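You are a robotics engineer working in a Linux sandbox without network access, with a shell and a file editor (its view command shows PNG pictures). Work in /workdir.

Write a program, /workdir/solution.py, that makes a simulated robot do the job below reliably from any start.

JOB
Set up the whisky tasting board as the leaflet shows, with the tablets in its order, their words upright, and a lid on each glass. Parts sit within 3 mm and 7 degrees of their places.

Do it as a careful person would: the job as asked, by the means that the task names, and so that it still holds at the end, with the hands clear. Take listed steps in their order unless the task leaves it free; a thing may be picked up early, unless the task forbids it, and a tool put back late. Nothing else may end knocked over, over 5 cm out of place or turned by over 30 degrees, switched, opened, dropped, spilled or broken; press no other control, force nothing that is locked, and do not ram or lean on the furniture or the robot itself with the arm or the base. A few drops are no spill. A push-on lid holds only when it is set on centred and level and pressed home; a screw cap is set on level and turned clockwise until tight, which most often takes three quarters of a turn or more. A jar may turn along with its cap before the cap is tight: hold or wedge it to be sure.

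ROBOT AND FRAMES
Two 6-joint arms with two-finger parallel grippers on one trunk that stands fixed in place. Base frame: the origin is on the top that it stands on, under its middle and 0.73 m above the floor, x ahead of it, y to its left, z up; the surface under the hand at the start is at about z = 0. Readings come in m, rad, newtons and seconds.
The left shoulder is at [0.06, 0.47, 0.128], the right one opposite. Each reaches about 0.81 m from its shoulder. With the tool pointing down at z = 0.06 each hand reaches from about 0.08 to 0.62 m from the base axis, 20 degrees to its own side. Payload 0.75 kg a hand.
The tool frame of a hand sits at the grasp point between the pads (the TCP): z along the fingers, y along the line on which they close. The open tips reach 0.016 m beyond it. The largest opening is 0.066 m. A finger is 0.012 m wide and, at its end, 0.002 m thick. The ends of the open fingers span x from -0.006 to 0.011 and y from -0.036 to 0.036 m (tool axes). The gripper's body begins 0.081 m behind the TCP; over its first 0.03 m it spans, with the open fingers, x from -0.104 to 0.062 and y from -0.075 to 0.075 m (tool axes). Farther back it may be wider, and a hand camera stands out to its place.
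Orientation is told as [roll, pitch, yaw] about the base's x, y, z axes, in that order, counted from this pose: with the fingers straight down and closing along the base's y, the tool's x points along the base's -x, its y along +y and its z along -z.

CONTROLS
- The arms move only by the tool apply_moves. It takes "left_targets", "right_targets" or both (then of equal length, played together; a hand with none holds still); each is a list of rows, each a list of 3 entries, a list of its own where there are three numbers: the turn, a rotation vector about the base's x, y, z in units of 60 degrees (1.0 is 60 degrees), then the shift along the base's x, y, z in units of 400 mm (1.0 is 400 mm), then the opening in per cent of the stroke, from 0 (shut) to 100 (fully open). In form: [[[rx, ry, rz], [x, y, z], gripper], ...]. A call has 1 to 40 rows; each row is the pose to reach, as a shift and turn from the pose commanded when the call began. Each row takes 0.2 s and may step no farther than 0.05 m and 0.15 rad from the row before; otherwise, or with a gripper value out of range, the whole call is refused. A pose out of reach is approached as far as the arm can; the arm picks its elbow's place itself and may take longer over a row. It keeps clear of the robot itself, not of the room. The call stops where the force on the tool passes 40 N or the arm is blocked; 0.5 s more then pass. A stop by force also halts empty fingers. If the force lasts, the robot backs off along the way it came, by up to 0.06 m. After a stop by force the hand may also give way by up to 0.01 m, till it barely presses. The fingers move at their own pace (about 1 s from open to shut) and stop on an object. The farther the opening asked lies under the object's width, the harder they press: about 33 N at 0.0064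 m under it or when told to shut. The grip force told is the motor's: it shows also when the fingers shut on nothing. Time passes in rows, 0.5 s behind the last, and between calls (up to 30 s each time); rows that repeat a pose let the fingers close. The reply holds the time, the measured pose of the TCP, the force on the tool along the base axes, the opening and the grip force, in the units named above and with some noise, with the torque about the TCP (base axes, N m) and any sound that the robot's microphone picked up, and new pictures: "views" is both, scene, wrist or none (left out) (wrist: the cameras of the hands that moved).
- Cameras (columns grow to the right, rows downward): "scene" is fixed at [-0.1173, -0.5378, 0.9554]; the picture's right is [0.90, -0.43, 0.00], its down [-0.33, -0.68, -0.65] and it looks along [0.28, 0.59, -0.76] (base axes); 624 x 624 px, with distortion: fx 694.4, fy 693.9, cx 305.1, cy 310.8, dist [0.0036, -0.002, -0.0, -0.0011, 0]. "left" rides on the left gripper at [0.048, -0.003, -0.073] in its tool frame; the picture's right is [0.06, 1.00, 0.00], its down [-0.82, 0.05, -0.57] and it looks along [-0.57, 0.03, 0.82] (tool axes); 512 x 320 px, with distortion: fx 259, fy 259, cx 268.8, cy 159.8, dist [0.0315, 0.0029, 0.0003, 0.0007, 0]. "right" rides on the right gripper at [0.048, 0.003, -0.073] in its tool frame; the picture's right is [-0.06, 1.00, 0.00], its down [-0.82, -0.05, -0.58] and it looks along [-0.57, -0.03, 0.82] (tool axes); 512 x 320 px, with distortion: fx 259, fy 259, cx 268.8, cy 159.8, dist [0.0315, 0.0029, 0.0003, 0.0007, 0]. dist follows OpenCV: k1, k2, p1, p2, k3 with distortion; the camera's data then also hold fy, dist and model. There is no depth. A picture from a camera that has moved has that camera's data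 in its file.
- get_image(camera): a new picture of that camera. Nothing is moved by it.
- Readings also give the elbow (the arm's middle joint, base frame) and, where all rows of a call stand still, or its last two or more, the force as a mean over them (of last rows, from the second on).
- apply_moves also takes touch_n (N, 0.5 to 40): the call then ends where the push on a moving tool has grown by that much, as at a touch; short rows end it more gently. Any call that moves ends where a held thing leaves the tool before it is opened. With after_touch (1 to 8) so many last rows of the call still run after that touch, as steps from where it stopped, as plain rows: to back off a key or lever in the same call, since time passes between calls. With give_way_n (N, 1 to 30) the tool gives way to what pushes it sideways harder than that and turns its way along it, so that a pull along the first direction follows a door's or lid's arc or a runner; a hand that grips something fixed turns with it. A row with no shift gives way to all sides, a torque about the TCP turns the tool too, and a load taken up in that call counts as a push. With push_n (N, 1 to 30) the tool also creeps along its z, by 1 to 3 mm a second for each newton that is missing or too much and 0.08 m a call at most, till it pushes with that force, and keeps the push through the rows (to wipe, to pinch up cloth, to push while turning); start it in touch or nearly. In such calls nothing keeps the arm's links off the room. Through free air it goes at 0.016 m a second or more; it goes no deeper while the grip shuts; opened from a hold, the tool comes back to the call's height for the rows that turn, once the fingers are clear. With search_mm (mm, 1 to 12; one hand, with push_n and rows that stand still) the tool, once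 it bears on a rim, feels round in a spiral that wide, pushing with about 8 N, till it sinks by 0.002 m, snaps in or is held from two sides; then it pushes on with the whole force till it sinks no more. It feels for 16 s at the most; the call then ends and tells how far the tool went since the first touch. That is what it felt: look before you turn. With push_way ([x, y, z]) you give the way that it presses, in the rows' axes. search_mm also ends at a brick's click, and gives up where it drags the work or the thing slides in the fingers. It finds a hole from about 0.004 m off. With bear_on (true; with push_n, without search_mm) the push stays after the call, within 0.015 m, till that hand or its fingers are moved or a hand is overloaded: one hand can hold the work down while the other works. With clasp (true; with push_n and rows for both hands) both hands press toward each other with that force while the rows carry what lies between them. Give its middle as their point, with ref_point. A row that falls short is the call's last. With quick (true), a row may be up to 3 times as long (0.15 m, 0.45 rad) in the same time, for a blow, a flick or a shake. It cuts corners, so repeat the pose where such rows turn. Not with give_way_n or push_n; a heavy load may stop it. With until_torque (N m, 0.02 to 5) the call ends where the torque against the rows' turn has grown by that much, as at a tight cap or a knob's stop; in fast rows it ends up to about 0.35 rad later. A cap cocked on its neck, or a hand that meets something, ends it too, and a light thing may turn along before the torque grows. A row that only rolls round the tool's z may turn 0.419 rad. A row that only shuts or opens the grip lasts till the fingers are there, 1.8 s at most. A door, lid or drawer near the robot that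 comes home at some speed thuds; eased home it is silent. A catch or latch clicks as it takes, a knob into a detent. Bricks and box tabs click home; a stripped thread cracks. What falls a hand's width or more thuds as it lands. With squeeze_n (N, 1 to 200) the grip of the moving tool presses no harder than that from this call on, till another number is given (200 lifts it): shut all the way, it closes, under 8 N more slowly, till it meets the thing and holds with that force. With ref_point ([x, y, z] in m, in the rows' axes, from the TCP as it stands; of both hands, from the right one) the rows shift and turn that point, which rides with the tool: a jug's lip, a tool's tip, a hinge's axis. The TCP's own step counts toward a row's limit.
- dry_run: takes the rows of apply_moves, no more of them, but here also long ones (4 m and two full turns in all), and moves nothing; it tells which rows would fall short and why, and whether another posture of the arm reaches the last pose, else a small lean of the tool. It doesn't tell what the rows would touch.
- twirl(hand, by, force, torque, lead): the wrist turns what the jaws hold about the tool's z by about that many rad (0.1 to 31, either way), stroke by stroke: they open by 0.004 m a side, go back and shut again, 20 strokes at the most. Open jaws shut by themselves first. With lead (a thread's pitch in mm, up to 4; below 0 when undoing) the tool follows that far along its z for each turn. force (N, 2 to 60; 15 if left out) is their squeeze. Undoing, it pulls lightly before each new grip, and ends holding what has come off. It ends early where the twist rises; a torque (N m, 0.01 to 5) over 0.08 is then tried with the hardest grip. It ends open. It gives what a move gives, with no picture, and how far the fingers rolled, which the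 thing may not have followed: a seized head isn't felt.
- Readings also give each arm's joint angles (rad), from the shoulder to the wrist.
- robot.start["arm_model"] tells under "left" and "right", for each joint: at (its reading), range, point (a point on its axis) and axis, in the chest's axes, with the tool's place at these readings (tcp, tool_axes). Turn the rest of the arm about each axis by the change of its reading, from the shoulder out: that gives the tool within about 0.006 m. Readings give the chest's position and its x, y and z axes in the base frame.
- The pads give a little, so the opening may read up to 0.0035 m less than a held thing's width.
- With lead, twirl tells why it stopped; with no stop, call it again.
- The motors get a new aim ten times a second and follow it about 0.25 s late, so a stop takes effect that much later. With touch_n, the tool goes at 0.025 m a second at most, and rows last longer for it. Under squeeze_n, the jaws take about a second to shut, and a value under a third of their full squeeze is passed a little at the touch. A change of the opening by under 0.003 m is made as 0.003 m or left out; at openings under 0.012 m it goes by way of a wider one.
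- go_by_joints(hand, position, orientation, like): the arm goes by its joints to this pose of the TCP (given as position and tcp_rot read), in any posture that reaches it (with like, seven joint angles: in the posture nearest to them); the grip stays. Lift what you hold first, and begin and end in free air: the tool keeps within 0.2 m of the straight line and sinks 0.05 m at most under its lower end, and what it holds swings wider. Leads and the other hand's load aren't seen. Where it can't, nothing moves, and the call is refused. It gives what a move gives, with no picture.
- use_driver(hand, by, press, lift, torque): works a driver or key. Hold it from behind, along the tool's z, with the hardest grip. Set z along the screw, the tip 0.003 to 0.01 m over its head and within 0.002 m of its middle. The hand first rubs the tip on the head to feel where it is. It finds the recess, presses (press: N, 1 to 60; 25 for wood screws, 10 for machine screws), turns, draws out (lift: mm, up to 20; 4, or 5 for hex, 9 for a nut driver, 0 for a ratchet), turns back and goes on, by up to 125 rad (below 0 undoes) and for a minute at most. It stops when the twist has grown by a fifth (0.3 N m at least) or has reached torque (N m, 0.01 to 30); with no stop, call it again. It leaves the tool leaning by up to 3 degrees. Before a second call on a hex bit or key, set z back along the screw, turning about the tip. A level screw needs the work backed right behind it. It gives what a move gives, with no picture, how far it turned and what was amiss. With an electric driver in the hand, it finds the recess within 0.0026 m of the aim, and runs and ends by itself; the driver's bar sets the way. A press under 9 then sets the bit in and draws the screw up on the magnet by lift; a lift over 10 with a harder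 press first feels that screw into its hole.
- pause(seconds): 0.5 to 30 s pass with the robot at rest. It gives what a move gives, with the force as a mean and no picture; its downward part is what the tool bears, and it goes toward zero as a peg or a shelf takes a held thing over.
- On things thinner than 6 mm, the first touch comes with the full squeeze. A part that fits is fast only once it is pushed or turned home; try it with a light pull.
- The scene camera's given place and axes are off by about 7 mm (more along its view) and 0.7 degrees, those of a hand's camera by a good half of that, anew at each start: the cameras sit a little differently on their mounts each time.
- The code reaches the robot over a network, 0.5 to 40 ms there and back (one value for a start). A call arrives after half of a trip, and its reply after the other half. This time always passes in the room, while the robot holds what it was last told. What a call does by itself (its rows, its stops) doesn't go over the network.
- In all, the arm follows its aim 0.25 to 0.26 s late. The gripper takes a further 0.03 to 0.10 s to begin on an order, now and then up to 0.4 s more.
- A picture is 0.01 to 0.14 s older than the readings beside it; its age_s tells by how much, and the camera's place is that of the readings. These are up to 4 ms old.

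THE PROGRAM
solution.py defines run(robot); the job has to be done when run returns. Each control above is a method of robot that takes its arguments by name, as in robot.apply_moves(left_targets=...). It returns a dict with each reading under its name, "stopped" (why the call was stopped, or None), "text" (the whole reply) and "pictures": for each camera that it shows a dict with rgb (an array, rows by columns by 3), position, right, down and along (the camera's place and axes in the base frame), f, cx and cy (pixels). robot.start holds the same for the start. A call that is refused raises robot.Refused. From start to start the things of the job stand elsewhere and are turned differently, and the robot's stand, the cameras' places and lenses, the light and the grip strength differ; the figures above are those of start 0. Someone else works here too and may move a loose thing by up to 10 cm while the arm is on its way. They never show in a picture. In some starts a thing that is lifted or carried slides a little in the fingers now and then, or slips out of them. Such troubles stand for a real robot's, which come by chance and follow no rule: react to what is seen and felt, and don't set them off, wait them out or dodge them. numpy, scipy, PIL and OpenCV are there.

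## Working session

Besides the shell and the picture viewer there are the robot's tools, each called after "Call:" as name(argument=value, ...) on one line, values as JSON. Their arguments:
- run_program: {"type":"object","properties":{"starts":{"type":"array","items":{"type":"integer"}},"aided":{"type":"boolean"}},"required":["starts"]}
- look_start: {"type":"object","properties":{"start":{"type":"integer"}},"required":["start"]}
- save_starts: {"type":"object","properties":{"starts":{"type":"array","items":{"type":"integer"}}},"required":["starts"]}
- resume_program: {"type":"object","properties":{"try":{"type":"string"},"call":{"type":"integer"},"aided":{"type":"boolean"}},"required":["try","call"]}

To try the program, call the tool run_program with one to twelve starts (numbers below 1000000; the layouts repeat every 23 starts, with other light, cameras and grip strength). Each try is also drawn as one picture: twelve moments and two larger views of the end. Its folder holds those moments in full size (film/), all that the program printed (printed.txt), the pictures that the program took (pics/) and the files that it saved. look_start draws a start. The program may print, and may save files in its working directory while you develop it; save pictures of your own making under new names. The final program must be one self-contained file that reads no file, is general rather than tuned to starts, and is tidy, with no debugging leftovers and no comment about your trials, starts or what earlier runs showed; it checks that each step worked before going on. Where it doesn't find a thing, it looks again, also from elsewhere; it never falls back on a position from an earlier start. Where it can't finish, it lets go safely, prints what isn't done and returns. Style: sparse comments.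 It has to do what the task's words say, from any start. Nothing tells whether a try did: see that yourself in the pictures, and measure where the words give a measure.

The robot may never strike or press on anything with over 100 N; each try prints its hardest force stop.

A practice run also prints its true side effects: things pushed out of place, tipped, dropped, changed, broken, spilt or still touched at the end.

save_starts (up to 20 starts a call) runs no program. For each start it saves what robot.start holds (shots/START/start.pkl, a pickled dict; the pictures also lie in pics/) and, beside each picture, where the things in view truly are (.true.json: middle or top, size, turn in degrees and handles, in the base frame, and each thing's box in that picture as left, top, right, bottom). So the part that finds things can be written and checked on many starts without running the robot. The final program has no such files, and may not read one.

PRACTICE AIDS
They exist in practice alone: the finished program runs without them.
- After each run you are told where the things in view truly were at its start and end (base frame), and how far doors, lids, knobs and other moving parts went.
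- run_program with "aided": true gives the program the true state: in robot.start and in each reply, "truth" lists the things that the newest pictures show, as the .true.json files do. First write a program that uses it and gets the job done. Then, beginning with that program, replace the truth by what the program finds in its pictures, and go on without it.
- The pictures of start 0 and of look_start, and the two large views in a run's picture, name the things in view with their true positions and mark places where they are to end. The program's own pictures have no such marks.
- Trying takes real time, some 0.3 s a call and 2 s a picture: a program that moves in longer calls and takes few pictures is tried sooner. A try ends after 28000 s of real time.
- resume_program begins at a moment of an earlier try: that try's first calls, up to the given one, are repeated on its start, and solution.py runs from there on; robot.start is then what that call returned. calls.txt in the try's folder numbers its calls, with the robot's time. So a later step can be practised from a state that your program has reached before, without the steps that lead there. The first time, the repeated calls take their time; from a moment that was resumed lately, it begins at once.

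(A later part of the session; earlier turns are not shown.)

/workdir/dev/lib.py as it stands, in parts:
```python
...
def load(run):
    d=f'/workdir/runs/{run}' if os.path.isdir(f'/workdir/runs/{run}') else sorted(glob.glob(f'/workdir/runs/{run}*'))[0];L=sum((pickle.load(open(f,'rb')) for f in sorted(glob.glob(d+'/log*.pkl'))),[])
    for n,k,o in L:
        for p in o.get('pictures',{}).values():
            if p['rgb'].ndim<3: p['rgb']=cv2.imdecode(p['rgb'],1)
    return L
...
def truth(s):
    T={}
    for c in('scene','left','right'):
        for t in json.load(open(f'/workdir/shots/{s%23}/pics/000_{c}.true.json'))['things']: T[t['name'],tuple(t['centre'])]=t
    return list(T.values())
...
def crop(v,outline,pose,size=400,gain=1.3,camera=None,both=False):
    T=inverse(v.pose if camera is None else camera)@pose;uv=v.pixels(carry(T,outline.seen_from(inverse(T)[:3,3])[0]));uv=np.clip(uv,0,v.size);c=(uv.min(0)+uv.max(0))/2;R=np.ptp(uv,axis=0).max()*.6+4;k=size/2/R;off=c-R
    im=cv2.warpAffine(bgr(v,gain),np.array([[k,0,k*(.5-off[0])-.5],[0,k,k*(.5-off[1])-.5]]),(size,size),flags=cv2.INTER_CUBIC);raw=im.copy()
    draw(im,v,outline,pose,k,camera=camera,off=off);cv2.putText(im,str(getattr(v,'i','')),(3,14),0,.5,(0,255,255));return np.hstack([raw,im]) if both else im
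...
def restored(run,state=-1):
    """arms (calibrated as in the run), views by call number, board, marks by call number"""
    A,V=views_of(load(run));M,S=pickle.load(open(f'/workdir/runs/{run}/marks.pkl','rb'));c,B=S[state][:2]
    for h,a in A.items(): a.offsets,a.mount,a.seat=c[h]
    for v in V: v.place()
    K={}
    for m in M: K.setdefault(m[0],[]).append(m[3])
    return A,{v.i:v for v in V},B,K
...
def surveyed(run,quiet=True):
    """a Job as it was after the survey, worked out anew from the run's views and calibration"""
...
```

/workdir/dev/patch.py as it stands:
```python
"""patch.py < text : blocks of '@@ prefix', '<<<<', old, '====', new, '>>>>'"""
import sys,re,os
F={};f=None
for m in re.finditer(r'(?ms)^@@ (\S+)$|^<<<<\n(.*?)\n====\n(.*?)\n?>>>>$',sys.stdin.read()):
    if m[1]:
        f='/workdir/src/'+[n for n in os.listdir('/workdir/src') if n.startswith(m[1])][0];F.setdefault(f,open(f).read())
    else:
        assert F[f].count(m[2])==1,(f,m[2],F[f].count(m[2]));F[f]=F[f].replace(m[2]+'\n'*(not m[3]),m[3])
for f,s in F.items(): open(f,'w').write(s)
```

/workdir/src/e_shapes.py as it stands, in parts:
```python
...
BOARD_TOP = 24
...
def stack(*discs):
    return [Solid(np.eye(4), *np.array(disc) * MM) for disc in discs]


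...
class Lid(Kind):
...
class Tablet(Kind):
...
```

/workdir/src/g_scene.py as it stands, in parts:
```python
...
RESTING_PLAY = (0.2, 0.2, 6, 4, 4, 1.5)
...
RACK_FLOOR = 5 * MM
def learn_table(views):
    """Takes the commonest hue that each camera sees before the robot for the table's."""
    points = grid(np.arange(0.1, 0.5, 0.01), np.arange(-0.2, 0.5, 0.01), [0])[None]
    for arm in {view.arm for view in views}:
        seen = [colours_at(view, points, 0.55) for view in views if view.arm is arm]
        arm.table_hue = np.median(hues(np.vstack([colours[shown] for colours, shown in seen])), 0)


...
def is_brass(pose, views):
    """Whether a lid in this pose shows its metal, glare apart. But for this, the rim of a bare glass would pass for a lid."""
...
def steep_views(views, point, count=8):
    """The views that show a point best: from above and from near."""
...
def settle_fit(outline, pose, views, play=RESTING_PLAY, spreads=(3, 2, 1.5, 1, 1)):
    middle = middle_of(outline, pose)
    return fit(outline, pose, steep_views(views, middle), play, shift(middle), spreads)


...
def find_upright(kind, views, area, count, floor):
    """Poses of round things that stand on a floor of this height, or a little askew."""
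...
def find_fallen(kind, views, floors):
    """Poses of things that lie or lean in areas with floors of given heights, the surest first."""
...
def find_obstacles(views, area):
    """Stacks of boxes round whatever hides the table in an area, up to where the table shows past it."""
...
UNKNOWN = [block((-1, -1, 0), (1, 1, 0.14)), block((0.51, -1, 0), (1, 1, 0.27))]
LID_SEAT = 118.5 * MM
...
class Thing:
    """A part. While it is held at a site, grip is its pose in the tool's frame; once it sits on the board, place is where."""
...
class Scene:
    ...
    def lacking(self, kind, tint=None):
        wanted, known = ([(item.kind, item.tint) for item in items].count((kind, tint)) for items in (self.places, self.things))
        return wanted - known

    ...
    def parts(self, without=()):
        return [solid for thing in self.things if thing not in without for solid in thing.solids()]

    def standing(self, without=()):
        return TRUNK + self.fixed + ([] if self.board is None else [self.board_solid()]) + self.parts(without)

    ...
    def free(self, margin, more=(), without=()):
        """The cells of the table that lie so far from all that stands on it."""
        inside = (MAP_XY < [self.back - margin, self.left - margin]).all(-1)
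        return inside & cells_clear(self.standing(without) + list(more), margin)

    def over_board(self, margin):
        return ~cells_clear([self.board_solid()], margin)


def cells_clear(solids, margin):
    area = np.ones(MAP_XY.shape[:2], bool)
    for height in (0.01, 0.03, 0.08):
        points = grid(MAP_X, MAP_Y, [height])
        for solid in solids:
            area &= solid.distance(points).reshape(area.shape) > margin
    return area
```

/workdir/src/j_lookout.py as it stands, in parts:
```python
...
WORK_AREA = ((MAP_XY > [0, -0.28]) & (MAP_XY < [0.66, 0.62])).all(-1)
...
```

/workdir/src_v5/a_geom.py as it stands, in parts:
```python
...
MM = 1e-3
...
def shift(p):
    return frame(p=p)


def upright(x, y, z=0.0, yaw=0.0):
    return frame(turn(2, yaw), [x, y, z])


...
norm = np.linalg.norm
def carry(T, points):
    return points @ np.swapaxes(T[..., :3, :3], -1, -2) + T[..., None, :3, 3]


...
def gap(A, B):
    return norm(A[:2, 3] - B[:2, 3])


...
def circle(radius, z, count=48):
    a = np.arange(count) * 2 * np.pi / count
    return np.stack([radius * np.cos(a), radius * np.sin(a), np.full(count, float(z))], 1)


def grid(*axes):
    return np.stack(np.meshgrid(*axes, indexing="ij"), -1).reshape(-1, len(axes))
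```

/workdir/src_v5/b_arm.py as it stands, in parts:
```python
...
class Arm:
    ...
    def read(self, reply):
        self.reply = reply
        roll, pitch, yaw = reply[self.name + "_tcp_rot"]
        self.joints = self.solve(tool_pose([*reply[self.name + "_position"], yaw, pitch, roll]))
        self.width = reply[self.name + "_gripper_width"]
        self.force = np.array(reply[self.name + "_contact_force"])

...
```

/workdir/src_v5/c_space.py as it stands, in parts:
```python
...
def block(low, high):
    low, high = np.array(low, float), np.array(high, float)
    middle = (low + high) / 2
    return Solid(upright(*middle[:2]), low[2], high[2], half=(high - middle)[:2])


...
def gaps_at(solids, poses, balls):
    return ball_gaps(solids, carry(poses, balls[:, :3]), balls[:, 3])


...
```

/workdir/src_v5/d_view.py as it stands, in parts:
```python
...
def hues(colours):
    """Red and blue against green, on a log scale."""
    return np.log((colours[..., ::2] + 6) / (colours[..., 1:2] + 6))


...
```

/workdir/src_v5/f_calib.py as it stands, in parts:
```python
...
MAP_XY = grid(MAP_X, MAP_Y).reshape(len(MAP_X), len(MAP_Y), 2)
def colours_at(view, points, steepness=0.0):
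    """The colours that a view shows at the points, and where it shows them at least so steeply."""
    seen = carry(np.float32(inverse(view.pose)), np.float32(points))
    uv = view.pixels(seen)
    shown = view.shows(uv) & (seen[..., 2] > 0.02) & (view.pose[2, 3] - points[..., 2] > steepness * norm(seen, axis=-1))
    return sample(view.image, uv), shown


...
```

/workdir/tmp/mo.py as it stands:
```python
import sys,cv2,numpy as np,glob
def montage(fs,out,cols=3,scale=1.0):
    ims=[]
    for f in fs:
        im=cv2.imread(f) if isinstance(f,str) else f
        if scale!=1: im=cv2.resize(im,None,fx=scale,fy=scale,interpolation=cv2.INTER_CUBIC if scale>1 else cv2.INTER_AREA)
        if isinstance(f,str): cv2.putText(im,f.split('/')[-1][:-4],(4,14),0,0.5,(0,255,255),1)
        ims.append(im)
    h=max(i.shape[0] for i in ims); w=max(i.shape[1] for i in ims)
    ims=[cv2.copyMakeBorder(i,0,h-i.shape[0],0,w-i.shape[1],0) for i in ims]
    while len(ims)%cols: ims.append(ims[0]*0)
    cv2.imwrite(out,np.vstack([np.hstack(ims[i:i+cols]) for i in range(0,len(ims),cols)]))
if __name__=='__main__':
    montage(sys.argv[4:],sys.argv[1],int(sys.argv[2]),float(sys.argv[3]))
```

Call:
run_program(starts=[1,2,3,4,7], aided=true)

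```text
start 1: the program ran to its end; ended at 1643 s after 638 calls; force stops 0; side effects: none; picture: runs/023_start1/film.png
truly, at the start (base frame, m): tasting board middle [0.368, 0.138, 0.012], turned -80.0 degrees; nosing glass middle [0.301, 0.393, 0.063], turned -37.0 degrees; nosing lid middle [0.231, 0.093, 0.013], turned -97.0 degrees; yellow tablet middle [0.213, 0.27, 0.027], turned -90.0 degrees; nosing glass middle [0.466, 0.427, 0.063], turned -158.0 degrees; nosing lid middle [0.141, 0.133, 0.013], turned 126.0 degrees; red tablet middle [0.213, 0.2, 0.027], turned -90.0 degrees; nosing glass middle [0.412, -0.113, 0.063], turned 133.0 degrees; nosing lid middle [0.171, 0.018, 0.013], turned 20.0 degrees; blue tablet middle [0.213, 0.34, 0.027], turned -90.0 degrees; little jug middle [0.23, -0.088, 0.034], turned 79.0 degrees; perished seal middle [0.408, -0.49, 0.004], turned 90.0 degrees; optic top middle [0.408, -0.41, 0.01], turned 90.0 degrees; sight glass middle [0.408, -0.33, 0.026], turned 90.0 degrees; new seal middle [0.278, -0.49, 0.004], turned 90.0 degrees; optic leaflet middle [0.577, -0.37, 0.133], turned -90.0 degrees
truly, at the end (base frame, m): tasting board middle [0.368, 0.138, 0.012], turned -80.0 degrees; nosing glass middle [0.301, 0.393, 0.063], turned -37.0 degrees; nosing lid middle [0.231, 0.093, 0.013], turned -97.0 degrees; yellow tablet middle [0.213, 0.27, 0.027], turned -90.0 degrees; nosing glass middle [0.466, 0.427, 0.063], turned -158.0 degrees; nosing lid middle [0.141, 0.133, 0.013], turned 126.0 degrees; red tablet middle [0.213, 0.2, 0.027], turned -90.0 degrees; nosing glass middle [0.412, -0.113, 0.063], turned 133.0 degrees; nosing lid middle [0.171, 0.018, 0.013], turned 20.0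 degrees; blue tablet middle [0.213, 0.34, 0.027], turned -90.0 degrees; little jug middle [0.23, -0.088, 0.034], turned 79.0 degrees; optic top middle [0.408, -0.41, 0.01], turned 90.0 degrees; sight glass middle [0.408, -0.33, 0.026], turned 90.0 degrees; new seal middle [0.278, -0.49, 0.004], turned 90.0 degrees; perished seal middle [0.408, -0.49, 0.004], turned 90.0 degrees; optic leaflet middle [0.577, -0.37, 0.133], turned -90.0 degrees
Stopped: no way was found to bring the yellow tablet. Not done: yellow tablet, red tablet, blue tablet, glass 3, glass 2, glass 1, lid on glass 3, lid on glass 2, lid on glass 1, jug.

start 2: the program ran to its end; ended at 1344 s after 733 calls; force stops 0; side effects: none; picture: runs/023_start2/film.png
truly, at the start (base frame, m): tasting board middle [0.394, 0.156, 0.012], turned 81.0 degrees; nosing glass middle [0.338, 0.487, 0.063], turned -76.0 degrees; nosing lid middle [0.258, 0.497, 0.013], turned 104.0 degrees; yellow tablet middle [0.263, 0.27, 0.027], turned -90.0 degrees; nosing glass middle [0.452, 0.462, 0.063], turned -20.0 degrees; nosing lid middle [0.183, 0.208, 0.013], turned 29.0 degrees; red tablet middle [0.263, 0.2, 0.027], turned -90.0 degrees; nosing glass middle [0.352, -0.113, 0.063], turned 111.0 degrees; nosing lid middle [0.148, -0.077, 0.013], turned -18.0 degrees; blue tablet middle [0.263, 0.34, 0.027], turned -90.0 degrees; little jug middle [0.221, 0.066, 0.034], turned -163.0 degrees; perished seal middle [0.458, -0.49, 0.004], turned 90.0 degrees; optic top middle [0.458, -0.41, 0.01], turned 90.0 degrees; sight glass middle [0.458, -0.33, 0.026], turned 90.0 degrees; optic leaflet middle [0.627, -0.37, 0.133], turned -90.0 degrees; corked nut middle [0.458, -0.26, 0.021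], turned 90.0 degrees
truly, at the end (base frame, m): tasting board middle [0.393, 0.156, 0.012], turned 81.0 degrees; nosing glass middle [0.368, 0.114, 0.077], turned -85.0 degrees; nosing lid middle [0.371, 0.118, 0.15], turned -1.0 degrees; yellow tablet middle [0.413, 0.025, 0.031], turned -99.0 degrees; nosing glass middle [0.356, 0.035, 0.077], turned -14.0 degrees; nosing lid middle [0.355, 0.035, 0.145], turned 21.0 degrees; red tablet middle [0.426, 0.104, 0.031], turned -99.0 degrees; nosing glass middle [0.381, 0.193, 0.077], turned 117.0 degrees; nosing lid middle [0.381, 0.193, 0.145], turned 59.0 degrees; little jug middle [0.221, 0.066, 0.034], turned -163.0 degrees; new seal middle [0.328, -0.49, 0.004], turned 90.0 degrees; optic top middle [0.458, -0.41, 0.01], turned 90.0 degrees; sight glass middle [0.458, -0.33, 0.026], turned 90.0 degrees; perished seal middle [0.458, -0.49, 0.004], turned 90.0 degrees; scrap tray middle [0.328, -0.235, 0.011], turned -90.0 degrees; corked nut middle [0.458, -0.26, 0.021], turned 90.0 degrees

start 3: the program ran to its end; ended at 747 s after 471 calls; force stops 0; side effects: none; picture: runs/023_start3/film.png
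truly, at the start (base frame, m): tasting board middle [0.37, 0.177, 0.012], turned -89.0 degrees; nosing glass middle [0.096, 0.194, 0.063], turned 102.0 degrees; nosing lid middle [0.245, 0.089, 0.013], turned 88.0 degrees; yellow tablet middle [0.213, 0.27, 0.027], turned -90.0 degrees; nosing glass middle [0.486, 0.428, 0.063], turned -5.0 degrees; nosing lid middle [0.06, 0.097, 0.013], turned 44.0 degrees; red tablet middle [0.213, 0.2, 0.027], turned -90.0 degrees; nosing glass middle [0.223, -0.007, 0.063], turned 84.0 degrees; nosing lid middle [0.116, -0.074, 0.013], turned 170.0 degrees; blue tablet middle [0.213, 0.34, 0.027], turned -90.0 degrees; little jug middle [0.143, 0.105, 0.034], turned 80.0 degrees; perished seal middle [0.408, -0.49, 0.004], turned 90.0 degrees; optic top middle [0.408, -0.41, 0.01], turned 90.0 degrees; sight glass middle [0.408, -0.33, 0.026], turned 90.0 degrees; new seal middle [0.278, -0.49, 0.004], turned 90.0 degrees; optic leaflet middle [0.577, -0.37, 0.133], turned -90.0 degrees
truly, at the end (base frame, m): tasting board middle [0.369, 0.177, 0.012], turned -89.0 degrees; nosing glass middle [0.385, 0.303, 0.077], turned 101.0 degrees; nosing lid middle [0.387, 0.143, 0.145], turned 89.0 degrees; yellow tablet middle [0.326, 0.302, 0.031], turned -89.0 degrees; nosing glass middle [0.387, 0.143, 0.077], turned -4.0 degrees; nosing lid middle [0.387, 0.224, 0.145], turned 55.0 degrees; red tablet middle [0.328, 0.221, 0.031], turned -89.0 degrees; nosing glass middle [0.386, 0.224, 0.077], turned 84.0 degrees; nosing lid middle [0.385, 0.304, 0.145], turned 178.0 degrees; blue tablet middle [0.329, 0.142, 0.031], turned -89.0 degrees; little jug middle [0.143, 0.106, 0.034], turned 79.0 degrees; optic top middle [0.408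, -0.41, 0.01], turned 90.0 degrees; sight glass middle [0.408, -0.33, 0.026], turned 90.0 degrees; new seal middle [0.278, -0.49, 0.004], turned 90.0 degrees; perished seal middle [0.408, -0.49, 0.004], turned 90.0 degrees; optic leaflet middle [0.577, -0.37, 0.133], turned -90.0 degrees

start 4: the program ran to its end; ended at 1166 s after 666 calls; force stops 0; side effects: none; picture: runs/023_start4/film.png
truly, at the start (base frame, m): tasting board middle [0.341, 0.132, 0.012], turned -108.0 degrees; nosing glass middle [0.279, 0.446, 0.063], turned 151.0 degrees; nosing lid middle [0.14, 0.278, 0.013], turned -107.0 degrees; yellow tablet middle [0.213, 0.27, 0.027], turned -90.0 degrees; nosing glass middle [0.412, 0.443, 0.063], turned 141.0 degrees; nosing lid middle [0.142, -0.101, 0.013], turned 105.0 degrees; red tablet middle [0.213, 0.2, 0.027], turned -90.0 degrees; nosing glass middle [0.405, -0.171, 0.063], turned 120.0 degrees; nosing lid middle [0.128, 0.1, 0.013], turned -160.0 degrees; blue tablet middle [0.213, 0.34, 0.027], turned -90.0 degrees; little jug middle [0.314, -0.108, 0.034], turned -73.0 degrees; perished seal middle [0.408, -0.49, 0.004], turned 90.0 degrees; optic top middle [0.408, -0.41, 0.01], turned 90.0 degrees; sight glass middle [0.408, -0.33, 0.026], turned 90.0 degrees; new seal middle [0.278, -0.49, 0.004], turned 90.0 degrees; optic leaflet middle [0.577, -0.37, 0.133], turned -90.0 degrees
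truly, at the end (base frame, m): tasting board middle [0.34, 0.133, 0.012], turned -108.0 degrees; nosing glass middle [0.346, 0.094, 0.077], turned 149.0 degrees; nosing lid middle [0.372, 0.169, 0.145], turned -91.0 degrees; yellow tablet middle [0.34, 0.264, 0.031], turned -108.0 degrees; nosing glass middle [0.372, 0.169, 0.077], turned 138.0 degrees; nosing lid middle [0.396, 0.246, 0.145], turned 82.0 degrees; red tablet middle [0.316, 0.189, 0.031], turned -108.0 degrees; nosing glass middle [0.397, 0.247, 0.077], turned 117.0 degrees; nosing lid middle [0.347, 0.094, 0.145], turned -158.0 degrees; blue tablet middle [0.291, 0.112, 0.031], turned -108.0 degrees; little jug middle [0.314, -0.108, 0.034], turned -73.0 degrees; optic top middle [0.408, -0.41, 0.01], turned 90.0 degrees; sight glass middle [0.408, -0.33, 0.026], turned 90.0 degrees; new seal middle [0.278, -0.49, 0.004], turned 90.0 degrees; perished seal middle [0.408, -0.49, 0.004], turned 90.0 degrees; optic leaflet middle [0.577, -0.37, 0.133], turned -90.0 degrees

start 7: the program ran to its end; ended at 865 s after 540 calls; force stops 0; side effects: none; picture: runs/023_start7/film.png
truly, at the start (base frame, m): tasting board middle [0.374, 0.216, 0.012], turned -86.0 degrees; nosing glass middle [0.326, 0.461, 0.063], turned -33.0 degrees; nosing lid middle [0.211, 0.128, 0.013], turned -159.0 degrees; yellow tablet middle [0.213, 0.32, 0.027], turned -90.0 degrees; nosing glass middle [0.487, 0.445, 0.063], turned 63.0 degrees; nosing lid middle [0.257, -0.002, 0.013], turned -122.0 degrees; red tablet middle [0.213, 0.25, 0.027], turned -90.0 degrees; nosing glass middle [0.364, -0.014, 0.063], turned -17.0 degrees; nosing lid middle [0.428, -0.143, 0.013], turned -159.0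 degrees; blue tablet middle [0.213, 0.39, 0.027], turned -90.0 degrees; little jug middle [0.131, 0.033, 0.034], turned -149.0 degrees; perished seal middle [0.408, -0.44, 0.004], turned 90.0 degrees; optic top middle [0.408, -0.36, 0.01], turned 90.0 degrees; optic leaflet middle [0.577, -0.32, 0.133], turned -90.0 degrees; sight glass middle [0.408, -0.28, 0.026], turned 90.0 degrees; corked nut middle [0.408, -0.21, 0.021], turned 90.0 degrees
truly, at the end (base frame, m): tasting board middle [0.374, 0.215, 0.012], turned -86.0 degrees; nosing glass middle [0.39, 0.262, 0.077], turned -45.0 degrees; nosing lid middle [0.395, 0.183, 0.145], turned 76.0 degrees; yellow tablet middle [0.325, 0.337, 0.031], turned -86.0 degrees; nosing glass middle [0.396, 0.182, 0.077], turned 67.0 degrees; nosing lid middle [0.389, 0.263, 0.145], turned -119.0 degrees; red tablet middle [0.332, 0.257, 0.031], turned -86.0 degrees; nosing glass middle [0.384, 0.342, 0.077], turned -11.0 degrees; nosing lid middle [0.384, 0.341, 0.145], turned -161.0 degrees; blue tablet middle [0.337, 0.177, 0.031], turned -86.0 degrees; little jug middle [0.131, 0.033, 0.034], turned -149.0 degrees; perished seal middle [0.408, -0.44, 0.004], turned 90.0 degrees; optic top middle [0.408, -0.36, 0.01], turned 90.0 degrees; sight glass middle [0.408, -0.28, 0.026], turned 90.0 degrees; optic leaflet middle [0.577, -0.32, 0.133], turned -90.0 degrees; corked nut middle [0.408, -0.21, 0.021], turned 90.0 degrees
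```

```bash
cd /workdir && python3 dev/ev.py 023
```

```text
023_start1 Stopped: no way was found to bring the yellow tablet. Not done: yellow tablet, red tablet, blue tablet, glass 3, glass 2, glass 1, lid on glass 3, lid on glass 2, lid on glass 1, jug.
  170 TROUBLE no way was found to bring the yellow tablet
  280 TROUBLE no way was found to bring the yellow tablet
  386 TROUBLE no way was found to bring the yellow tablet
  493 TROUBLE no way was found to bring the yellow tablet
  553 TROUBLE no way was found to bring the yellow tablet
  567 TROUBLE no way was found to bring the yellow tablet
  581 TROUBLE no way was found to bring the yellow tablet
  595 TROUBLE no way was found to bring the yellow tablet
  609 TROUBLE no way was found to bring the yellow tablet
  623 TROUBLE no way was found to bring the yellow tablet
  637 TROUBLE no way was found to bring the yellow tablet
023_start2 
  380 DROP lid [('lid', [349, 407, 13], 137)]
    397 fallen? [(0.82, [351, 398, 23], 136), (0.81, [351, 398, 23], 136)]
    397 lid left 10 p-30 45 from [351 397 23] to [350 384 17] False
  426 TROUBLE the lid is not where it was
    442 lid left 1 p-0 -0 from [183 207 1] to [356 33 132 ] True
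    473 lid left 1 p0 0 from [344 384 1] to [369 112 132 ] True
  487 DROP lid [('lid', [370, 118, 150], 15)]
    503 fallen? [(0.52, [412, 276, 20], 14), (0.52, [415, 277, 21], 36)]
    549 fallen? [(0.52, [413, 272, 28], 35), (0.52, [412, 274, 23], 16)]
    596 fallen? [(0.57, [416, 277, 19], 6), (0.56, [416, 276, 20], 11)]
    596 lid left 2 p-0 -0 from [148 -77 1] to [369 112 132 ] True
  636 TROUBLE the lid does not go home
    665 lid left 2 p0 -0 from [148 -76 2 ] to [382 191 132 ] True
  681 DROP lid []
    698 lid left 2 p-10 -9 from [266 -63 0] to [382 191 132 ] True
023_start3 
  301 DROP lid []
    317 lid left 1 p-0 -0 from [65 98 0] to [390 222 132 ] True
  331 DROP lid []
    348 lid left 1 p0 -0 from [ 42 201 -1] to [390 222 132 ] True
    383 lid left 2 p0 0 from [119 -73 -0] to [388 302 132 ] True
  385 TROUBLE the lid is not where it was
    401 lid right 4 p0 -0 from [ 112 -169 0] to [162 -71 0] False
  415 DROP lid []
    433 lid left 2 p0 -0 from [150 -78 -0] to [389 302 132 ] True
023_start4 
  354 DROP lid []
    371 lid left 2 p10 9 from [136 278 -1] to [368 171 132 ] True
  373 TROUBLE the lid is not where it was
    388 lid left 1 p-0 0 from [107 222 -0] to [368 171 132 ] True
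  402 DROP lid []
    418 lid left 1 p-0 -0 from [275 287 0] to [368 171 132 ] True
    450 lid left 2 p-10 -9 from [ 140 -100 -0] to [393 247 132 ] True
  465 DROP lid [('lid', [40, 186, 13], 137)]
    482 fallen? [(0.52, [313, 557, 29], 138), (0.52, [297, 551, 13], 43)]
    530 fallen? [(0.79, [38, 195, 21], 134), (0.78, [38, 195, 21], 134)]
    530 lid left 10 p-0 1 from [ 38 194 21] to [125 147 23] False
    557 lid left 10 p-0 -0 from [123 144 21] to [118 109 23] False
    586 lid left 9 p30 -45 from [118 108 21] to [107 60 17] False
  614 TROUBLE the lid is not where it was
    630 lid left 1 p0 0 from [102 65 0] to [392 248 132 ] True
023_start7 
  305 DROP lid [('lid', [151, 159, 13], 137)]
    321 fallen? [(0.79, [139, 161, 21], 136), (0.69, [149, 156, 11], 43)]
    321 lid left 11 p29 -45 from [139 160 21] to [ 78 153 17] False
  355 TROUBLE the lid is not where it was
    370 lid left 1 p-0 -0 from [ 83 152 -0] to [390 180 132 ] True
    404 lid left 1 p-0 0 from [253 -2 0] to [385 259 132 ] True
  419 DROP lid []
    436 lid left 1 p0 -0 from [236 37 1 ] to [385 259 132 ] True
    468 lid right 4 p0 0 from [ 424 -143 0] to [246 -8 0] False
  485 DROP lid []
    502 lid left 2 p0 -0 from [266 -32 1 ] to [379 339 132 ] True
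```

```bash
cd /workdir && grep -E "tablet\?|STATE|misfits|fingers|obstacle" runs/023_start1/notes.txt | cut -c1-230 | head -40; grep -E "tablet\?|misfits|obstacle" runs/022_start1/notes.txt | cut -c1-230 | head
```

```text
77 fingers left 1.00 94
77 fingers right 1.00 96
77 misfits 28 [1.67 2.31 2.63]
77 tablet? yellow [219. 268.] 0.42833927 0.53
77 tablet? yellow [519. 229.] 0.23470128 0.37
77 tablet? red [216. 196.] 0.6085418 0.93
77 tablet? blue [216. 337.] 0.72029877 0.93
122 tablet? yellow [219. 268.] 0.41403875 0.56
122 tablet? yellow [519. 229.] 0.25776553 0.39
170 tablet? yellow [219. 268.] 0.41985303 0.58
170 tablet? yellow [ 255. -254.] 0.26510698 0.44
170 obstacle [217.5 268. ] [42. 33.] 0.04
170 obstacle [219.95 269.41] [38.84  5.43] 0.07
170 obstacle [ 282.  -240.5] [105.  84.] 0.04
170 obstacle [ 256.94 -223.74] [65.48 16.73] 0.07
170 obstacle [ 278.37 -482.86] [48.78 26.  ] 0.04
170 obstacle [ 301.5 -377. ] [102.  93.] 0.04
170 obstacle [ 302.15 -364.08] [49.5  78.75] 0.07
170 obstacle [ 294.59 -349.43] [39.29 12.18] 0.11
170 obstacle [ 411.  -495.5] [45. 42.] 0.04
170 obstacle [ 417.  -423.5] [36. 39.] 0.04
170 obstacle [ 415.5 -269. ] [18. 15.] 0.04
170 obstacle [ 411.9 -264.2] [12.07  5.37] 0.07
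170 STATE red tablet[215 198   5] blue tablet[215 339   5] glass[303 391   0] glass[ 413 -115    0] glass[468 425   2] lid[233  91   1] lid[174  16   0] lid[143 132   0] jug[ 230 -101    1]
184 tablet? yellow [222. 268.] 0.5824577 0.60
184 tablet? yellow [432.  43.] 0.2991329 0.47
184 STATE red tablet[215 198   6] blue tablet[215 338   4] glass[304 390   0] glass[ 413 -115    0] glass[467 426   0] jug[ 230 -101    1] lid[233  91   0] lid[143 132   0] lid[174  17   2]
232 tablet? yellow [219. 268.] 0.32312825 0.58
232 tablet? yellow [519. 235.] 0.27396917 0.40
232 STATE red tablet[215 198   4] blue tablet[215 338   4] glass[303 390   1] glass[ 413 -115    1] glass[467 424   1] jug[ 229 -101    1] lid[233  91   1] lid[143 132   0] lid[173  17   0]
280 tablet? yellow [219. 268.] 0.381091 0.56
280 tablet? yellow [ 300. -260.] 0.28634 0.40
280 STATE red tablet[215 198   4] blue tablet[215 338   5] glass[304 391   0] glass[ 414 -115    0] glass[466 423   2] jug[ 229 -101    1] lid[233  91   0] lid[143 131   0] lid[173  16   0]
294 tablet? yellow [222. 268.] 0.6335784 0.55
294 tablet? yellow [396.   7.] 0.21874416 0.29
294 STATE red tablet[216 198   5] blue tablet[215 338   4] glass[305 391   0] glass[ 414 -115    0] glass[465 424   1] jug[ 229 -101    1] lid[233  91   1] lid[173  15  -2] lid[144 131   0]
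340 tablet? yellow [219. 268.] 0.40867797 0.57
340 tablet? yellow [ 270. -197.] 0.31735855 0.39
340 STATE red tablet[215 198   4] blue tablet[215 338   4] glass[305 390   0] glass[ 412 -114    1] glass[465 423   2] jug[ 229 -101    1] lid[233  91   1] lid[173  16   0] lid[143 131   0]
386 tablet? yellow [219. 268.] 0.4245127 0.44
77 misfits 28 [1.73 2.66 3.23]
77 tablet? yellow [219. 268.] 0.43829674 0.91
77 tablet? red [216. 196.] 0.607378 0.84
77 tablet? blue [216. 337.] 0.7040189 0.95
77 obstacle [ 283.5 -245. ] [114.  87.] 0.04
77 obstacle [ 277.5 -233. ] [84. 63.] 0.07
77 obstacle [ 278.42 -223.83] [ 9.66 60.64] 0.11
77 obstacle [ 304.5 -362. ] [93. 66.] 0.04
77 obstacle [ 299.68 -359.01] [41.77 76.48] 0.07
77 obstacle [ 291.  -348.5] [39. 24.] 0.11
```

```bash
cd /workdir && python3 dev/patch.py <<'E'
@@ g_
<<<<
        found = settle_fit(Tablet.outline, upright(*MAP_XY[cell], RACK_FLOOR, yaws[cell]), views, RESTING_PLAY[:5] + (0.05,))
====
        guesses = upright(*MAP_XY[cell], RACK_FLOOR, yaws[cell]) @ shift(grid([0], np.arange(-3, 4) * 2.5 * MM, [0]))
        fits = [settle_fit(Tablet.outline, guess, views, RESTING_PLAY[:5] + (0.05,)) for guess in guesses]
        found = max(fits, key=lambda found: found.closeness)
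>>>>
<<<<
        self.unknown, self.fixed, self.things, self.places, self.board = UNKNOWN, [], [], [], None
====
        self.unknown, self.board = UNKNOWN, None
        self.fixed, self.obstacles, self.things, self.places = [], [], [], []
>>>>
<<<<
    """The table with its walls, what stands on it for good, and the things of the job."""
====
    """The table with its walls, what stands on it for good, what was seen but not recognised, and the things of the job."""
>>>>
<<<<
    def move_board(self, pose):
====
    def add(self, thing):
        self.things.append(thing)
        self.obstacles = [boxes for boxes in self.obstacles if gap(boxes[0].pose, thing.pose) > 25 * MM]

    def move_board(self, pose):
>>>>
<<<<
        solids = self.standing(without) + self.unknown + [block((-1, -1, -0.2), (1, 1, 0))]
====
        solids = sum(self.obstacles, self.standing(without)) + self.unknown + [block((-1, -1, -0.2), (1, 1, 0))]
>>>>
<<<<
    solids = []
    for label in range(1, labels.max() + 1):
        cells = MAP_XY[labels == label]
====
    stacks = [[] for _ in range(labels.max())]
    for label, solids in enumerate(stacks, 1):
        cells = MAP_XY[labels == label]
>>>>
<<<<
                break
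    return solids
====
                break
    return stacks
>>>>
@@ j_
<<<<
        scene.fixed += find_obstacles(
====
        scene.obstacles = find_obstacles(
>>>>
<<<<
                scene.things.append(Thing(Tablet, pose, tint))
====
                scene.add(Thing(Tablet, pose, tint))
>>>>
<<<<
        for floor, area in ((0, self.free(8 * MM)), (BOARD_TOP * MM, scene.over_board(0) & cells_clear(scene.parts(), 8 * MM))):
            for kind in filter(scene.lacking, (Glass, Lid, Jug)):
                scene.things += [Thing(kind, pose) for pose in find_upright(kind, views, area & (counts > 1), scene.lacking(kind), floor)]
        for kind in filter(scene.lacking, (Glass, Lid, Jug)):
            alike = [solid for thing in scene.things if thing.kind in (kind, Glass) for solid in thing.solids()]
            area = WORK_AREA & (counts > 2) & cells_clear(alike, 14 * MM)
            for pose in find_fallen(kind, views, [(0, area), (19 * MM, area & scene.over_board(0.05))]):
                alone = gaps_at(scene.parts(), pose[None], kind.balls)[0] > -8 * MM
                if scene.lacking(kind) and alone and (kind is not Lid or is_brass(pose, steep_views(views, pose[:3, 3]))):
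                    scene.things.append(Thing(kind, pose))
====

        def admit(kind, poses):
            for pose in poses:
                alone = gaps_at(scene.parts(), pose[None], kind.balls)[0] > -8 * MM
                if scene.lacking(kind) and alone and (kind is not Lid or is_brass(pose, steep_views(views, pose[:3, 3]))):
                    scene.add(Thing(kind, pose))

        for floor, area in ((0, self.free(8 * MM)), (BOARD_TOP * MM, scene.over_board(0) & cells_clear(scene.parts(), 8 * MM))):
            for kind in filter(scene.lacking, (Glass, Lid, Jug)):
                admit(kind, find_upright(kind, views, area & (counts > 1), scene.lacking(kind), floor))
        for glass in [thing for thing in scene.things if thing.kind is Glass and thing.place and scene.lacking(Lid)]:
            admit(Lid, find_fallen(Lid, views, [(glass.pose[2, 3] + LID_SEAT, ~cells_clear(glass.solids(), 0))]))
        for kind in filter(scene.lacking, (Glass, Lid, Jug)):
            alike = [solid for thing in scene.things if thing.kind in (kind, Glass) for solid in thing.solids()]
            area = WORK_AREA & (counts > 2) & cells_clear(alike, 14 * MM)
            admit(kind, find_fallen(kind, views, [(0, area), (19 * MM, area & scene.over_board(0.05))]))
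>>>>
@@ k_
<<<<
        area = self.free(margin, [thing]) & ((MAP_XY > [0.06, -0.2]) & (MAP_XY < [0.5, 0.6])).all(-1)
====
        area = self.free(margin, [thing]) & cells_clear(sum(self.scene.obstacles, []), margin)
        area &= ((MAP_XY > [0.06, -0.2]) & (MAP_XY < [0.5, 0.6])).all(-1)
>>>>
E
grep -n "def gap(" -A3 src/a_geom.py; grep -n "class Solid" -A32 src/c_space.py; grep -n "def gaps_at" -A12 src/c_space.py
```

```text
92:def gap(A, B):
93-    return norm(A[:2, 3] - B[:2, 3])
94-
95-
5:class Solid:
6-    """A box with rounded upright edges; without flat sides it is a cylinder."""
7-
8-    def __init__(self, pose, low, high, radius=0.0, half=(0.0, 0.0)):
9-        self.pose, self.low, self.high, self.radius, self.half = pose, low, high, radius, half
10-        self.back = inverse(pose).astype(np.float32)
11-        ends = [(-h - radius, h + radius) for h in half]
12-        corners = carry(pose, grid(*ends, (low, high)))
13-        self.bounds = corners.min(0), corners.max(0)
14-
15-    def moved(self, T):
16-        return Solid(T @ self.pose, self.low, self.high, self.radius, self.half)
17-
18-    def corners(self):
19-        rim = circle(self.radius, 0, 12)[:, None] + grid(*[(-h, h) for h in self.half], (self.low, self.high))
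20-        return carry(self.pose, rim.reshape(-1, 3))
21-
22-    def distance(self, points):
23-        x, y, z = self.back[:3, :3] @ points.T + self.back[:3, 3:]
24-        x, y = abs(x) - self.half[0], abs(y) - self.half[1]
25-        side = np.sqrt(np.maximum(x, 0) ** 2 + np.maximum(y, 0) ** 2) + np.minimum(np.maximum(x, y), 0) - self.radius
26-        end = np.maximum(self.low - z, z - self.high)
27-        return np.sqrt(np.maximum(side, 0) ** 2 + np.maximum(end, 0) ** 2) + np.minimum(np.maximum(side, end), 0)
28-
29-
30-def block(low, high):
31-    low, high = np.array(low, float), np.array(high, float)
32-    middle = (low + high) / 2
33-    return Solid(upright(*middle[:2]), low[2], high[2], half=(high - middle)[:2])
34-
35-
36-def rod(a, b, radius):
37-    z = unit(b - a)
91:def gaps_at(solids, poses, balls):
92-    return ball_gaps(solids, carry(poses, balls[:, :3]), balls[:, 3])
93-
94-
95-class Space:
96-    """Where one arm may be, with a given opening and load, among the given solids."""
97-
98-    def __init__(self, arm, solids, opening, load=None):
99-        self.arm, self.solids = arm, solids
100-        self.balls = hand_balls(opening) if load is None else np.vstack([hand_balls(opening), load])
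101-
102-    def room(self, states):
103-        """Clearance of each state; it is negative where the joints can't reach."""
```

```bash
cd /workdir && grep -E "refit lid" runs/023_start1/notes.txt | head -8; cat > tmp/b3.py <<'E'
import pickle,numpy as np
np.set_printoptions(precision=2,suppress=True,linewidth=200)
out=pickle.load(open('tmp/brass.pkl','rb'))
def sc(h):
    b=h[:,1]<-.4;dull=~b&(h[:,2]<235)&(h[:,1]<.2);return (b.sum()+.01)/(b.sum()+dull.sum()+.01)
for n,L in out.items():
    print('  ',n,len(L),'pooled',np.sort([sc(np.vstack(H)) for r,H in L])[[0,1,2,3,-2,-1]])
E
python3 tmp/b3.py; cat > tmp/b4.py <<'E'
exec(open('/workdir/dev/lib.py').read())
A,V,B,K=restored('023_start1',0);learn_table([v for i,v in V.items() if i<=77]);W=[v for i,v in V.items() if 170<i<=184];ims=[]
print([a.table_hue for a in A.values()])
for p in((233,91),(143,132),(174,17)):
    T=upright(*np.array(p)*MM);N=steep_views(W,T[:3,3]);print(is_brass(T,N))
    for v in N:
        c,ok=colours_at(v,carry(T,circle(17,8,12)[None]*MM));print(v.arm.name,np.median(c[0],0),np.median(hues(c[0]),0)-v.arm.table_hue);ims.append(crop(v,Lid.outline,T,150,1,both=True)[:,:150])
T=upright(.215,.268,.005);ims+=[crop(v,Tablet.outline,T,150,1,both=True)[:,:150] for v in steep_views(W,T[:3,3])]
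montage(ims,'tmp/a.png',7)
E
python3 tmp/b4.py
```

```text
184 refit lid [1.0, 1.0] 411 [-0.1  0.1 -0.  -0.3 -0.2 -0.3] 
184 refit lid [0.99, 0.99] 171 [-0.1  0.  -0.   0.2  0.2  0.7] 
184 refit lid [0.98, 0.98] 432 [-0.1  0.  -0.   0.2  0.  -0.6] 
184 refit lid [0.32, 0.35] 404 [-0.1 -0.  -0.  -0.1 -0.2  1.1] 
184 refit lid [0.35, 0.38] 562 [-0.  -0.  -0.  -0.7  0.7 -0.4] 
184 refit lid [0.26, 0.32] 658 [-0.  -0.   0.   5.2 -4.1  0.1] 
232 refit lid [0.96, 0.96] 779 [ 0.2 -0.3  0.   0.2  0.4  0.6] 
232 refit lid [0.96, 0.96] 820 [ 0.1 -0.2  0.   0.1  0.3  0.5] 
   lid 60 pooled [0.29 0.39 0.39 0.4  1.   1.  ]
   bare 20 pooled [0.   0.   0.   0.   0.05 0.08]
   wood 60 pooled [0.   0.   0.   0.   0.16 0.19]
   top 20 pooled [0.   0.82 0.83 0.83 0.98 1.  ]
[array([-0.04, -0.31], dtype=float32), array([ 0.  , -0.37], dtype=float32)]
False
left [254.4  254.51 254.19] [0.04 0.31]
left [254.62 254.71 254.04] [0.04 0.31]
left [254.58 254.4  235.03] [0.04 0.23]
left [254.41 254.   253.56] [0.04 0.3 ]
False
left [253.19 253.76 248.3 ] [0.04 0.29]
left [254.41 254.41 254.13] [0.04 0.31]
left [254.21 253.9  227.28] [0.04 0.2 ]
left [247.26 245.27 238.75] [0.05 0.28]
left [254.29 254.03 249.85] [0.04 0.29]
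True
left [254.45 254.16 254.09] [0.04 0.31]
left [254.29 253.93 155.9 ] [ 0.04 -0.17]
left [231.87 200.53 106.41] [ 0.18 -0.24]
```

View /workdir/tmp/a.png

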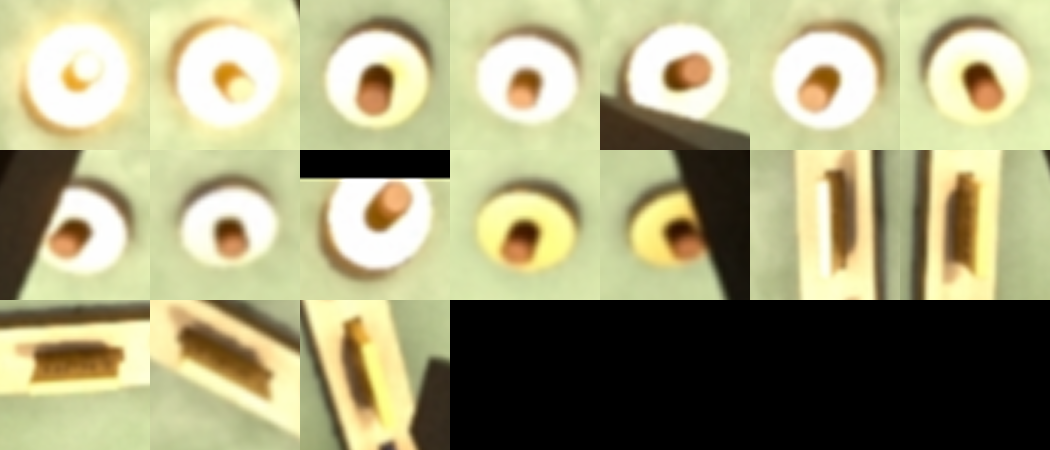

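```bash
cd /workdir && cat > tmp/b3.py <<'E'
import pickle,numpy as np
np.set_printoptions(precision=2,suppress=True,linewidth=200)
out=pickle.load(open('tmp/brass.pkl','rb'))
for lo,g in((-.4,215),(-.33,215),(-.33,195),(-.28,205)):
  def sc(h): return ((h[:,1]>lo)&(h[:,3]<g)&(h[:,1]<.2)).mean()
  print(lo,g)
  for n,L in out.items():
    print('  ',n,len(L),'pooled',np.sort([sc(np.vstack(H)) for r,H in L])[[0,1,2,-4,-3,-2,-1]])
E
python3 tmp/b3.py
```

```text
-0.4 215
   lid 60 pooled [0.   0.   0.01 0.17 0.28 0.31 0.37]
   bare 20 pooled [0.92 0.92 0.95 1.   1.   1.   1.  ]
   wood 60 pooled [0.73 0.83 0.84 1.   1.   1.   1.  ]
   top 20 pooled [0.   0.02 0.02 0.1  0.15 0.17 1.  ]
-0.33 215
   lid 60 pooled [0.   0.   0.01 0.14 0.22 0.23 0.33]
   bare 20 pooled [0.88 0.88 0.88 1.   1.   1.   1.  ]
   wood 60 pooled [0.61 0.65 0.65 0.99 0.99 1.   1.  ]
   top 20 pooled [0.   0.01 0.01 0.07 0.08 0.13 1.  ]
-0.33 195
   lid 60 pooled [0.   0.   0.   0.08 0.08 0.1  0.19]
   bare 20 pooled [0.83 0.83 0.88 1.   1.   1.   1.  ]
   wood 60 pooled [0.55 0.55 0.59 0.99 0.99 0.99 0.99]
   top 20 pooled [0.   0.01 0.01 0.06 0.07 0.08 1.  ]
-0.28 205
   lid 60 pooled [0.   0.   0.   0.07 0.09 0.1  0.24]
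   bare 20 pooled [0.88 0.88 0.88 1.   1.   1.   1.  ]
   wood 60 pooled [0.38 0.5  0.5  0.96 0.96 0.98 0.99]
   top 20 pooled [0.   0.   0.   0.05 0.08 0.09 1.  ]
```

```bash
cd /workdir && python3 dev/patch.py <<'E'
@@ g_
<<<<
    """Whether a lid in this pose shows its metal, glare apart. But for this, the rim of a bare glass would pass for a lid."""
    brass = dull = 0
    for view in views:
        colours, shown = colours_at(view, carry(pose, np.stack([circle(14, 8, 12), circle(19, 8, 12)]) * MM))
        blue = (hues(colours) - view.arm.table_hue)[..., 1]
        brass += (shown & (blue < -0.4)).sum()
        dull += (shown & (blue > -0.4) & (blue < 0.2) & (colours[..., 0] < 235)).sum()
    return 4 * brass >= dull
====
    """Whether a lid in this pose shows its colour or its glare. But for this, the rim of a bare glass would pass for a lid."""
    dull = total = 0
    for view in views:
        colours, shown = colours_at(view, carry(pose, np.stack([circle(14, 8, 12), circle(19, 8, 12)]) * MM))
        blue = (hues(colours) - view.arm.table_hue)[..., 1]
        dull += (shown & (blue > -0.35) & (blue < 0.2) & (colours[..., 1] < 205)).sum()
        total += shown.sum()
    return dull <= 0.55 * total
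>>>>
@@ j_
<<<<
                alone = gaps_at(scene.parts(), pose[None], kind.balls)[0] > -8 * MM
====
                alone = all(gap(pose, thing.pose) > 25 * MM for thing in scene.things if thing.kind is kind)
                alone &= gaps_at(scene.parts(), pose[None], kind.balls)[0] > -10 * MM
>>>>
E
cat > tmp/s6.py <<'E'
exec(open('/workdir/dev/lib.py').read())
for run in sys.argv[1:]:
    L=[];n0=note;note=lambda *a:L.append(a);t0=time.time();J=surveyed(run,False);note=n0
    k=int(run.split('start')[1]);TT=truth(k);b=[t for t in TT if t['name']=='tasting board'][0];off=J.scene.board[:2,3]-b['centre'][:2];E=[]
    for t in J.scene.things:
        c=carry(t.pose,np.array([[.011*(t.kind is Jug),0,t.kind.height/2]]))[0,:2]-off
        E.append(min([norm(c-x['centre'][:2]) for x in TT if x['name'].endswith(t.name)]+[.099])/MM)
    print(run,len(J.scene.things),'err',np.round(E,0),'tab',[(round(float(a[3]),2),round(float(a[4]),2)) for a in L if a[0]=='tablet?'],'obst',len(J.scene.obstacles),'%ds'%(time.time()-t0),flush=True)
E
R=$(ls -d runs/01[458]*/log.pkl runs/02[13]*/log00.pkl | cut -d/ -f2); A=$(echo "$R" | awk 'NR%2'); B=$(echo "$R" | awk 'NR%2==0'); OMP_NUM_THREADS=1 python3 tmp/s6.py $A > tmp/o0.txt 2>&1 & cd /workdir; R=$(ls -d runs/01[458]*/log.pkl runs/02[13]*/log00.pkl | cut -d/ -f2); B=$(echo "$R" | awk 'NR%2==0'); OMP_NUM_THREADS=1 python3 tmp/s6.py $B > tmp/o1.txt 2>&1; wait; sort tmp/o0.txt tmp/o1.txt
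```

```text
Still running in the background as job /tmp/bash_jobs.1000/77af8b67f844 (pid 3005).
```

```bash
cd /workdir && sort tmp/o0.txt tmp/o1.txt | cut -c1-220; free -m; ps aux | grep s6.py | head -3
```

```text
014_start48 10 err [1. 1. 1. 2. 0. 2. 1. 2. 2. 1.] tab [(0.51, 0.86), (0.74, 0.95), (0.64, 0.93)] obst 5 22s
014_start50 10 err [1. 1. 1. 1. 1. 1. 0. 1. 1. 1.] tab [(0.57, 0.93), (0.64, 0.9), (0.64, 0.94)] obst 3 20s
014_start51 10 err [1. 1. 2. 1. 4. 2. 4. 2. 3. 3.] tab [(0.59, 0.92), (0.58, 0.92), (0.57, 0.88)] obst 6 20s
014_start52 10 err [2. 1. 2. 2. 2. 2. 1. 2. 2. 3.] tab [(0.6, 0.94), (0.75, 0.95), (0.57, 0.95)] obst 3 19s
014_start53 10 err [1. 1. 1. 0. 1. 1. 1. 1. 1. 1.] tab [(0.68, 0.94), (0.74, 0.89), (0.62, 0.97)] obst 7 17s
014_start54 10 err [2. 2. 2. 4. 4. 4. 3. 5. 4. 3.] tab [(0.7, 0.88), (0.63, 0.92), (0.59, 0.92)] obst 5 18s
015_start55 10 err [0. 0. 0. 1. 1. 0. 0. 1. 1. 1.] tab [(0.73, 0.93), (0.74, 0.86), (0.5, 0.93)] obst 5 154s
015_start56 10 err [1. 1. 2. 1. 2. 2. 3. 2. 2. 2.] tab [(0.48, 0.85), (0.64, 0.9), (0.53, 0.94)] obst 4 17s
015_start57 10 err [1. 1. 1. 1. 2. 1. 2. 2. 2. 2.] tab [(0.58, 0.95), (0.63, 0.89), (0.57, 0.94)] obst 5 23s
015_start58 10 err [0. 0. 0. 1. 0. 1. 1. 1. 1. 0.] tab [(0.56, 0.96), (0.7, 0.9), (0.56, 0.94)] obst 5 17s
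015_start59 10 err [2. 1. 2. 2. 3. 3. 2. 3. 2. 2.] tab [(0.73, 0.95), (0.68, 0.91), (0.59, 0.95)] obst 5 22s
015_start60 10 err [2. 1. 2. 2. 2. 2. 2. 3. 2. 2.] tab [(0.62, 0.93), (0.68, 0.93), (0.66, 0.92)] obst 6 17s
015_start61 10 err [0. 1. 0. 1. 1. 0. 0. 1. 0. 0.] tab [(0.65, 0.93), (0.65, 0.91), (0.58, 0.96)] obst 6 24s
015_start62 10 err [0. 1. 0. 0. 1. 1. 1. 1. 1. 1.] tab [(0.71, 0.82), (0.63, 0.9), (0.51, 0.92)] obst 5 20s
015_start63 10 err [3. 3. 4. 3. 4. 4. 3. 3. 4. 4.] tab [(0.53, 0.96), (0.64, 0.93), (0.68, 0.95)] obst 4 21s
015_start64 10 err [1. 1. 1. 0. 0. 1. 1. 0. 0. 1.] tab [(0.69, 0.95), (0.67, 0.89), (0.59, 0.96)] obst 5 17s
018_start82 10 err [1. 2. 2. 3. 3. 4. 2. 3. 2. 2.] tab [(0.72, 0.92), (0.71, 0.87), (0.56, 0.97)] obst 5 20s
018_start84 10 err [0. 1. 0. 1. 1. 0. 0. 0. 0. 0.] tab [(0.48, 0.9), (0.59, 0.88), (0.61, 0.97)] obst 5 19s
018_start85 10 err [1. 1. 1. 1. 1. 1. 1. 1. 1. 1.] tab [(0.7, 0.9), (0.67, 0.92), (0.47, 0.94)] obst 4 22s
021_start36 10 err [2. 1. 2. 3. 3. 4. 3. 3. 2. 2.] tab [(0.66, 0.92), (0.7, 0.95), (0.61, 0.95)] obst 4 23s
021_start5 10 err [2. 2. 3. 2. 5. 3. 2. 2. 3. 4.] tab [(0.57, 0.93), (0.58, 0.87), (0.49, 1.0)] obst 4 23s
021_start85 10 err [1. 1. 1. 1. 1. 0. 1. 0. 1. 1.] tab [(0.7, 0.86), (0.68, 0.91), (0.48, 0.94)] obst 4 24s
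023_start1 10 err [1. 1. 1. 0. 1. 1. 1. 0. 0. 1.] tab [(0.42, 0.83), (0.65, 0.92), (0.64, 0.93)] obst 6 45s
023_start3 10 err [1. 0. 1. 2. 2. 1. 2. 1. 2. 1.] tab [(0.55, 0.83), (0.6, 0.87), (0.56, 0.92)] obst 3 28s
023_start7 10 err [1. 1. 1. 0. 1. 1. 1. 1. 1. 1.] tab [(0.7, 0.92), (0.74, 0.89), (0.79, 0.97)] obst 6 22s
               total        used        free      shared  buff/cache   available
Mem:            3984        2004        1713          13         496        1980
Swap:              0           0           0
agent     3169  0.0  0.0   4320  2652 ?        S    07:46   0:00 grep s6.py
```

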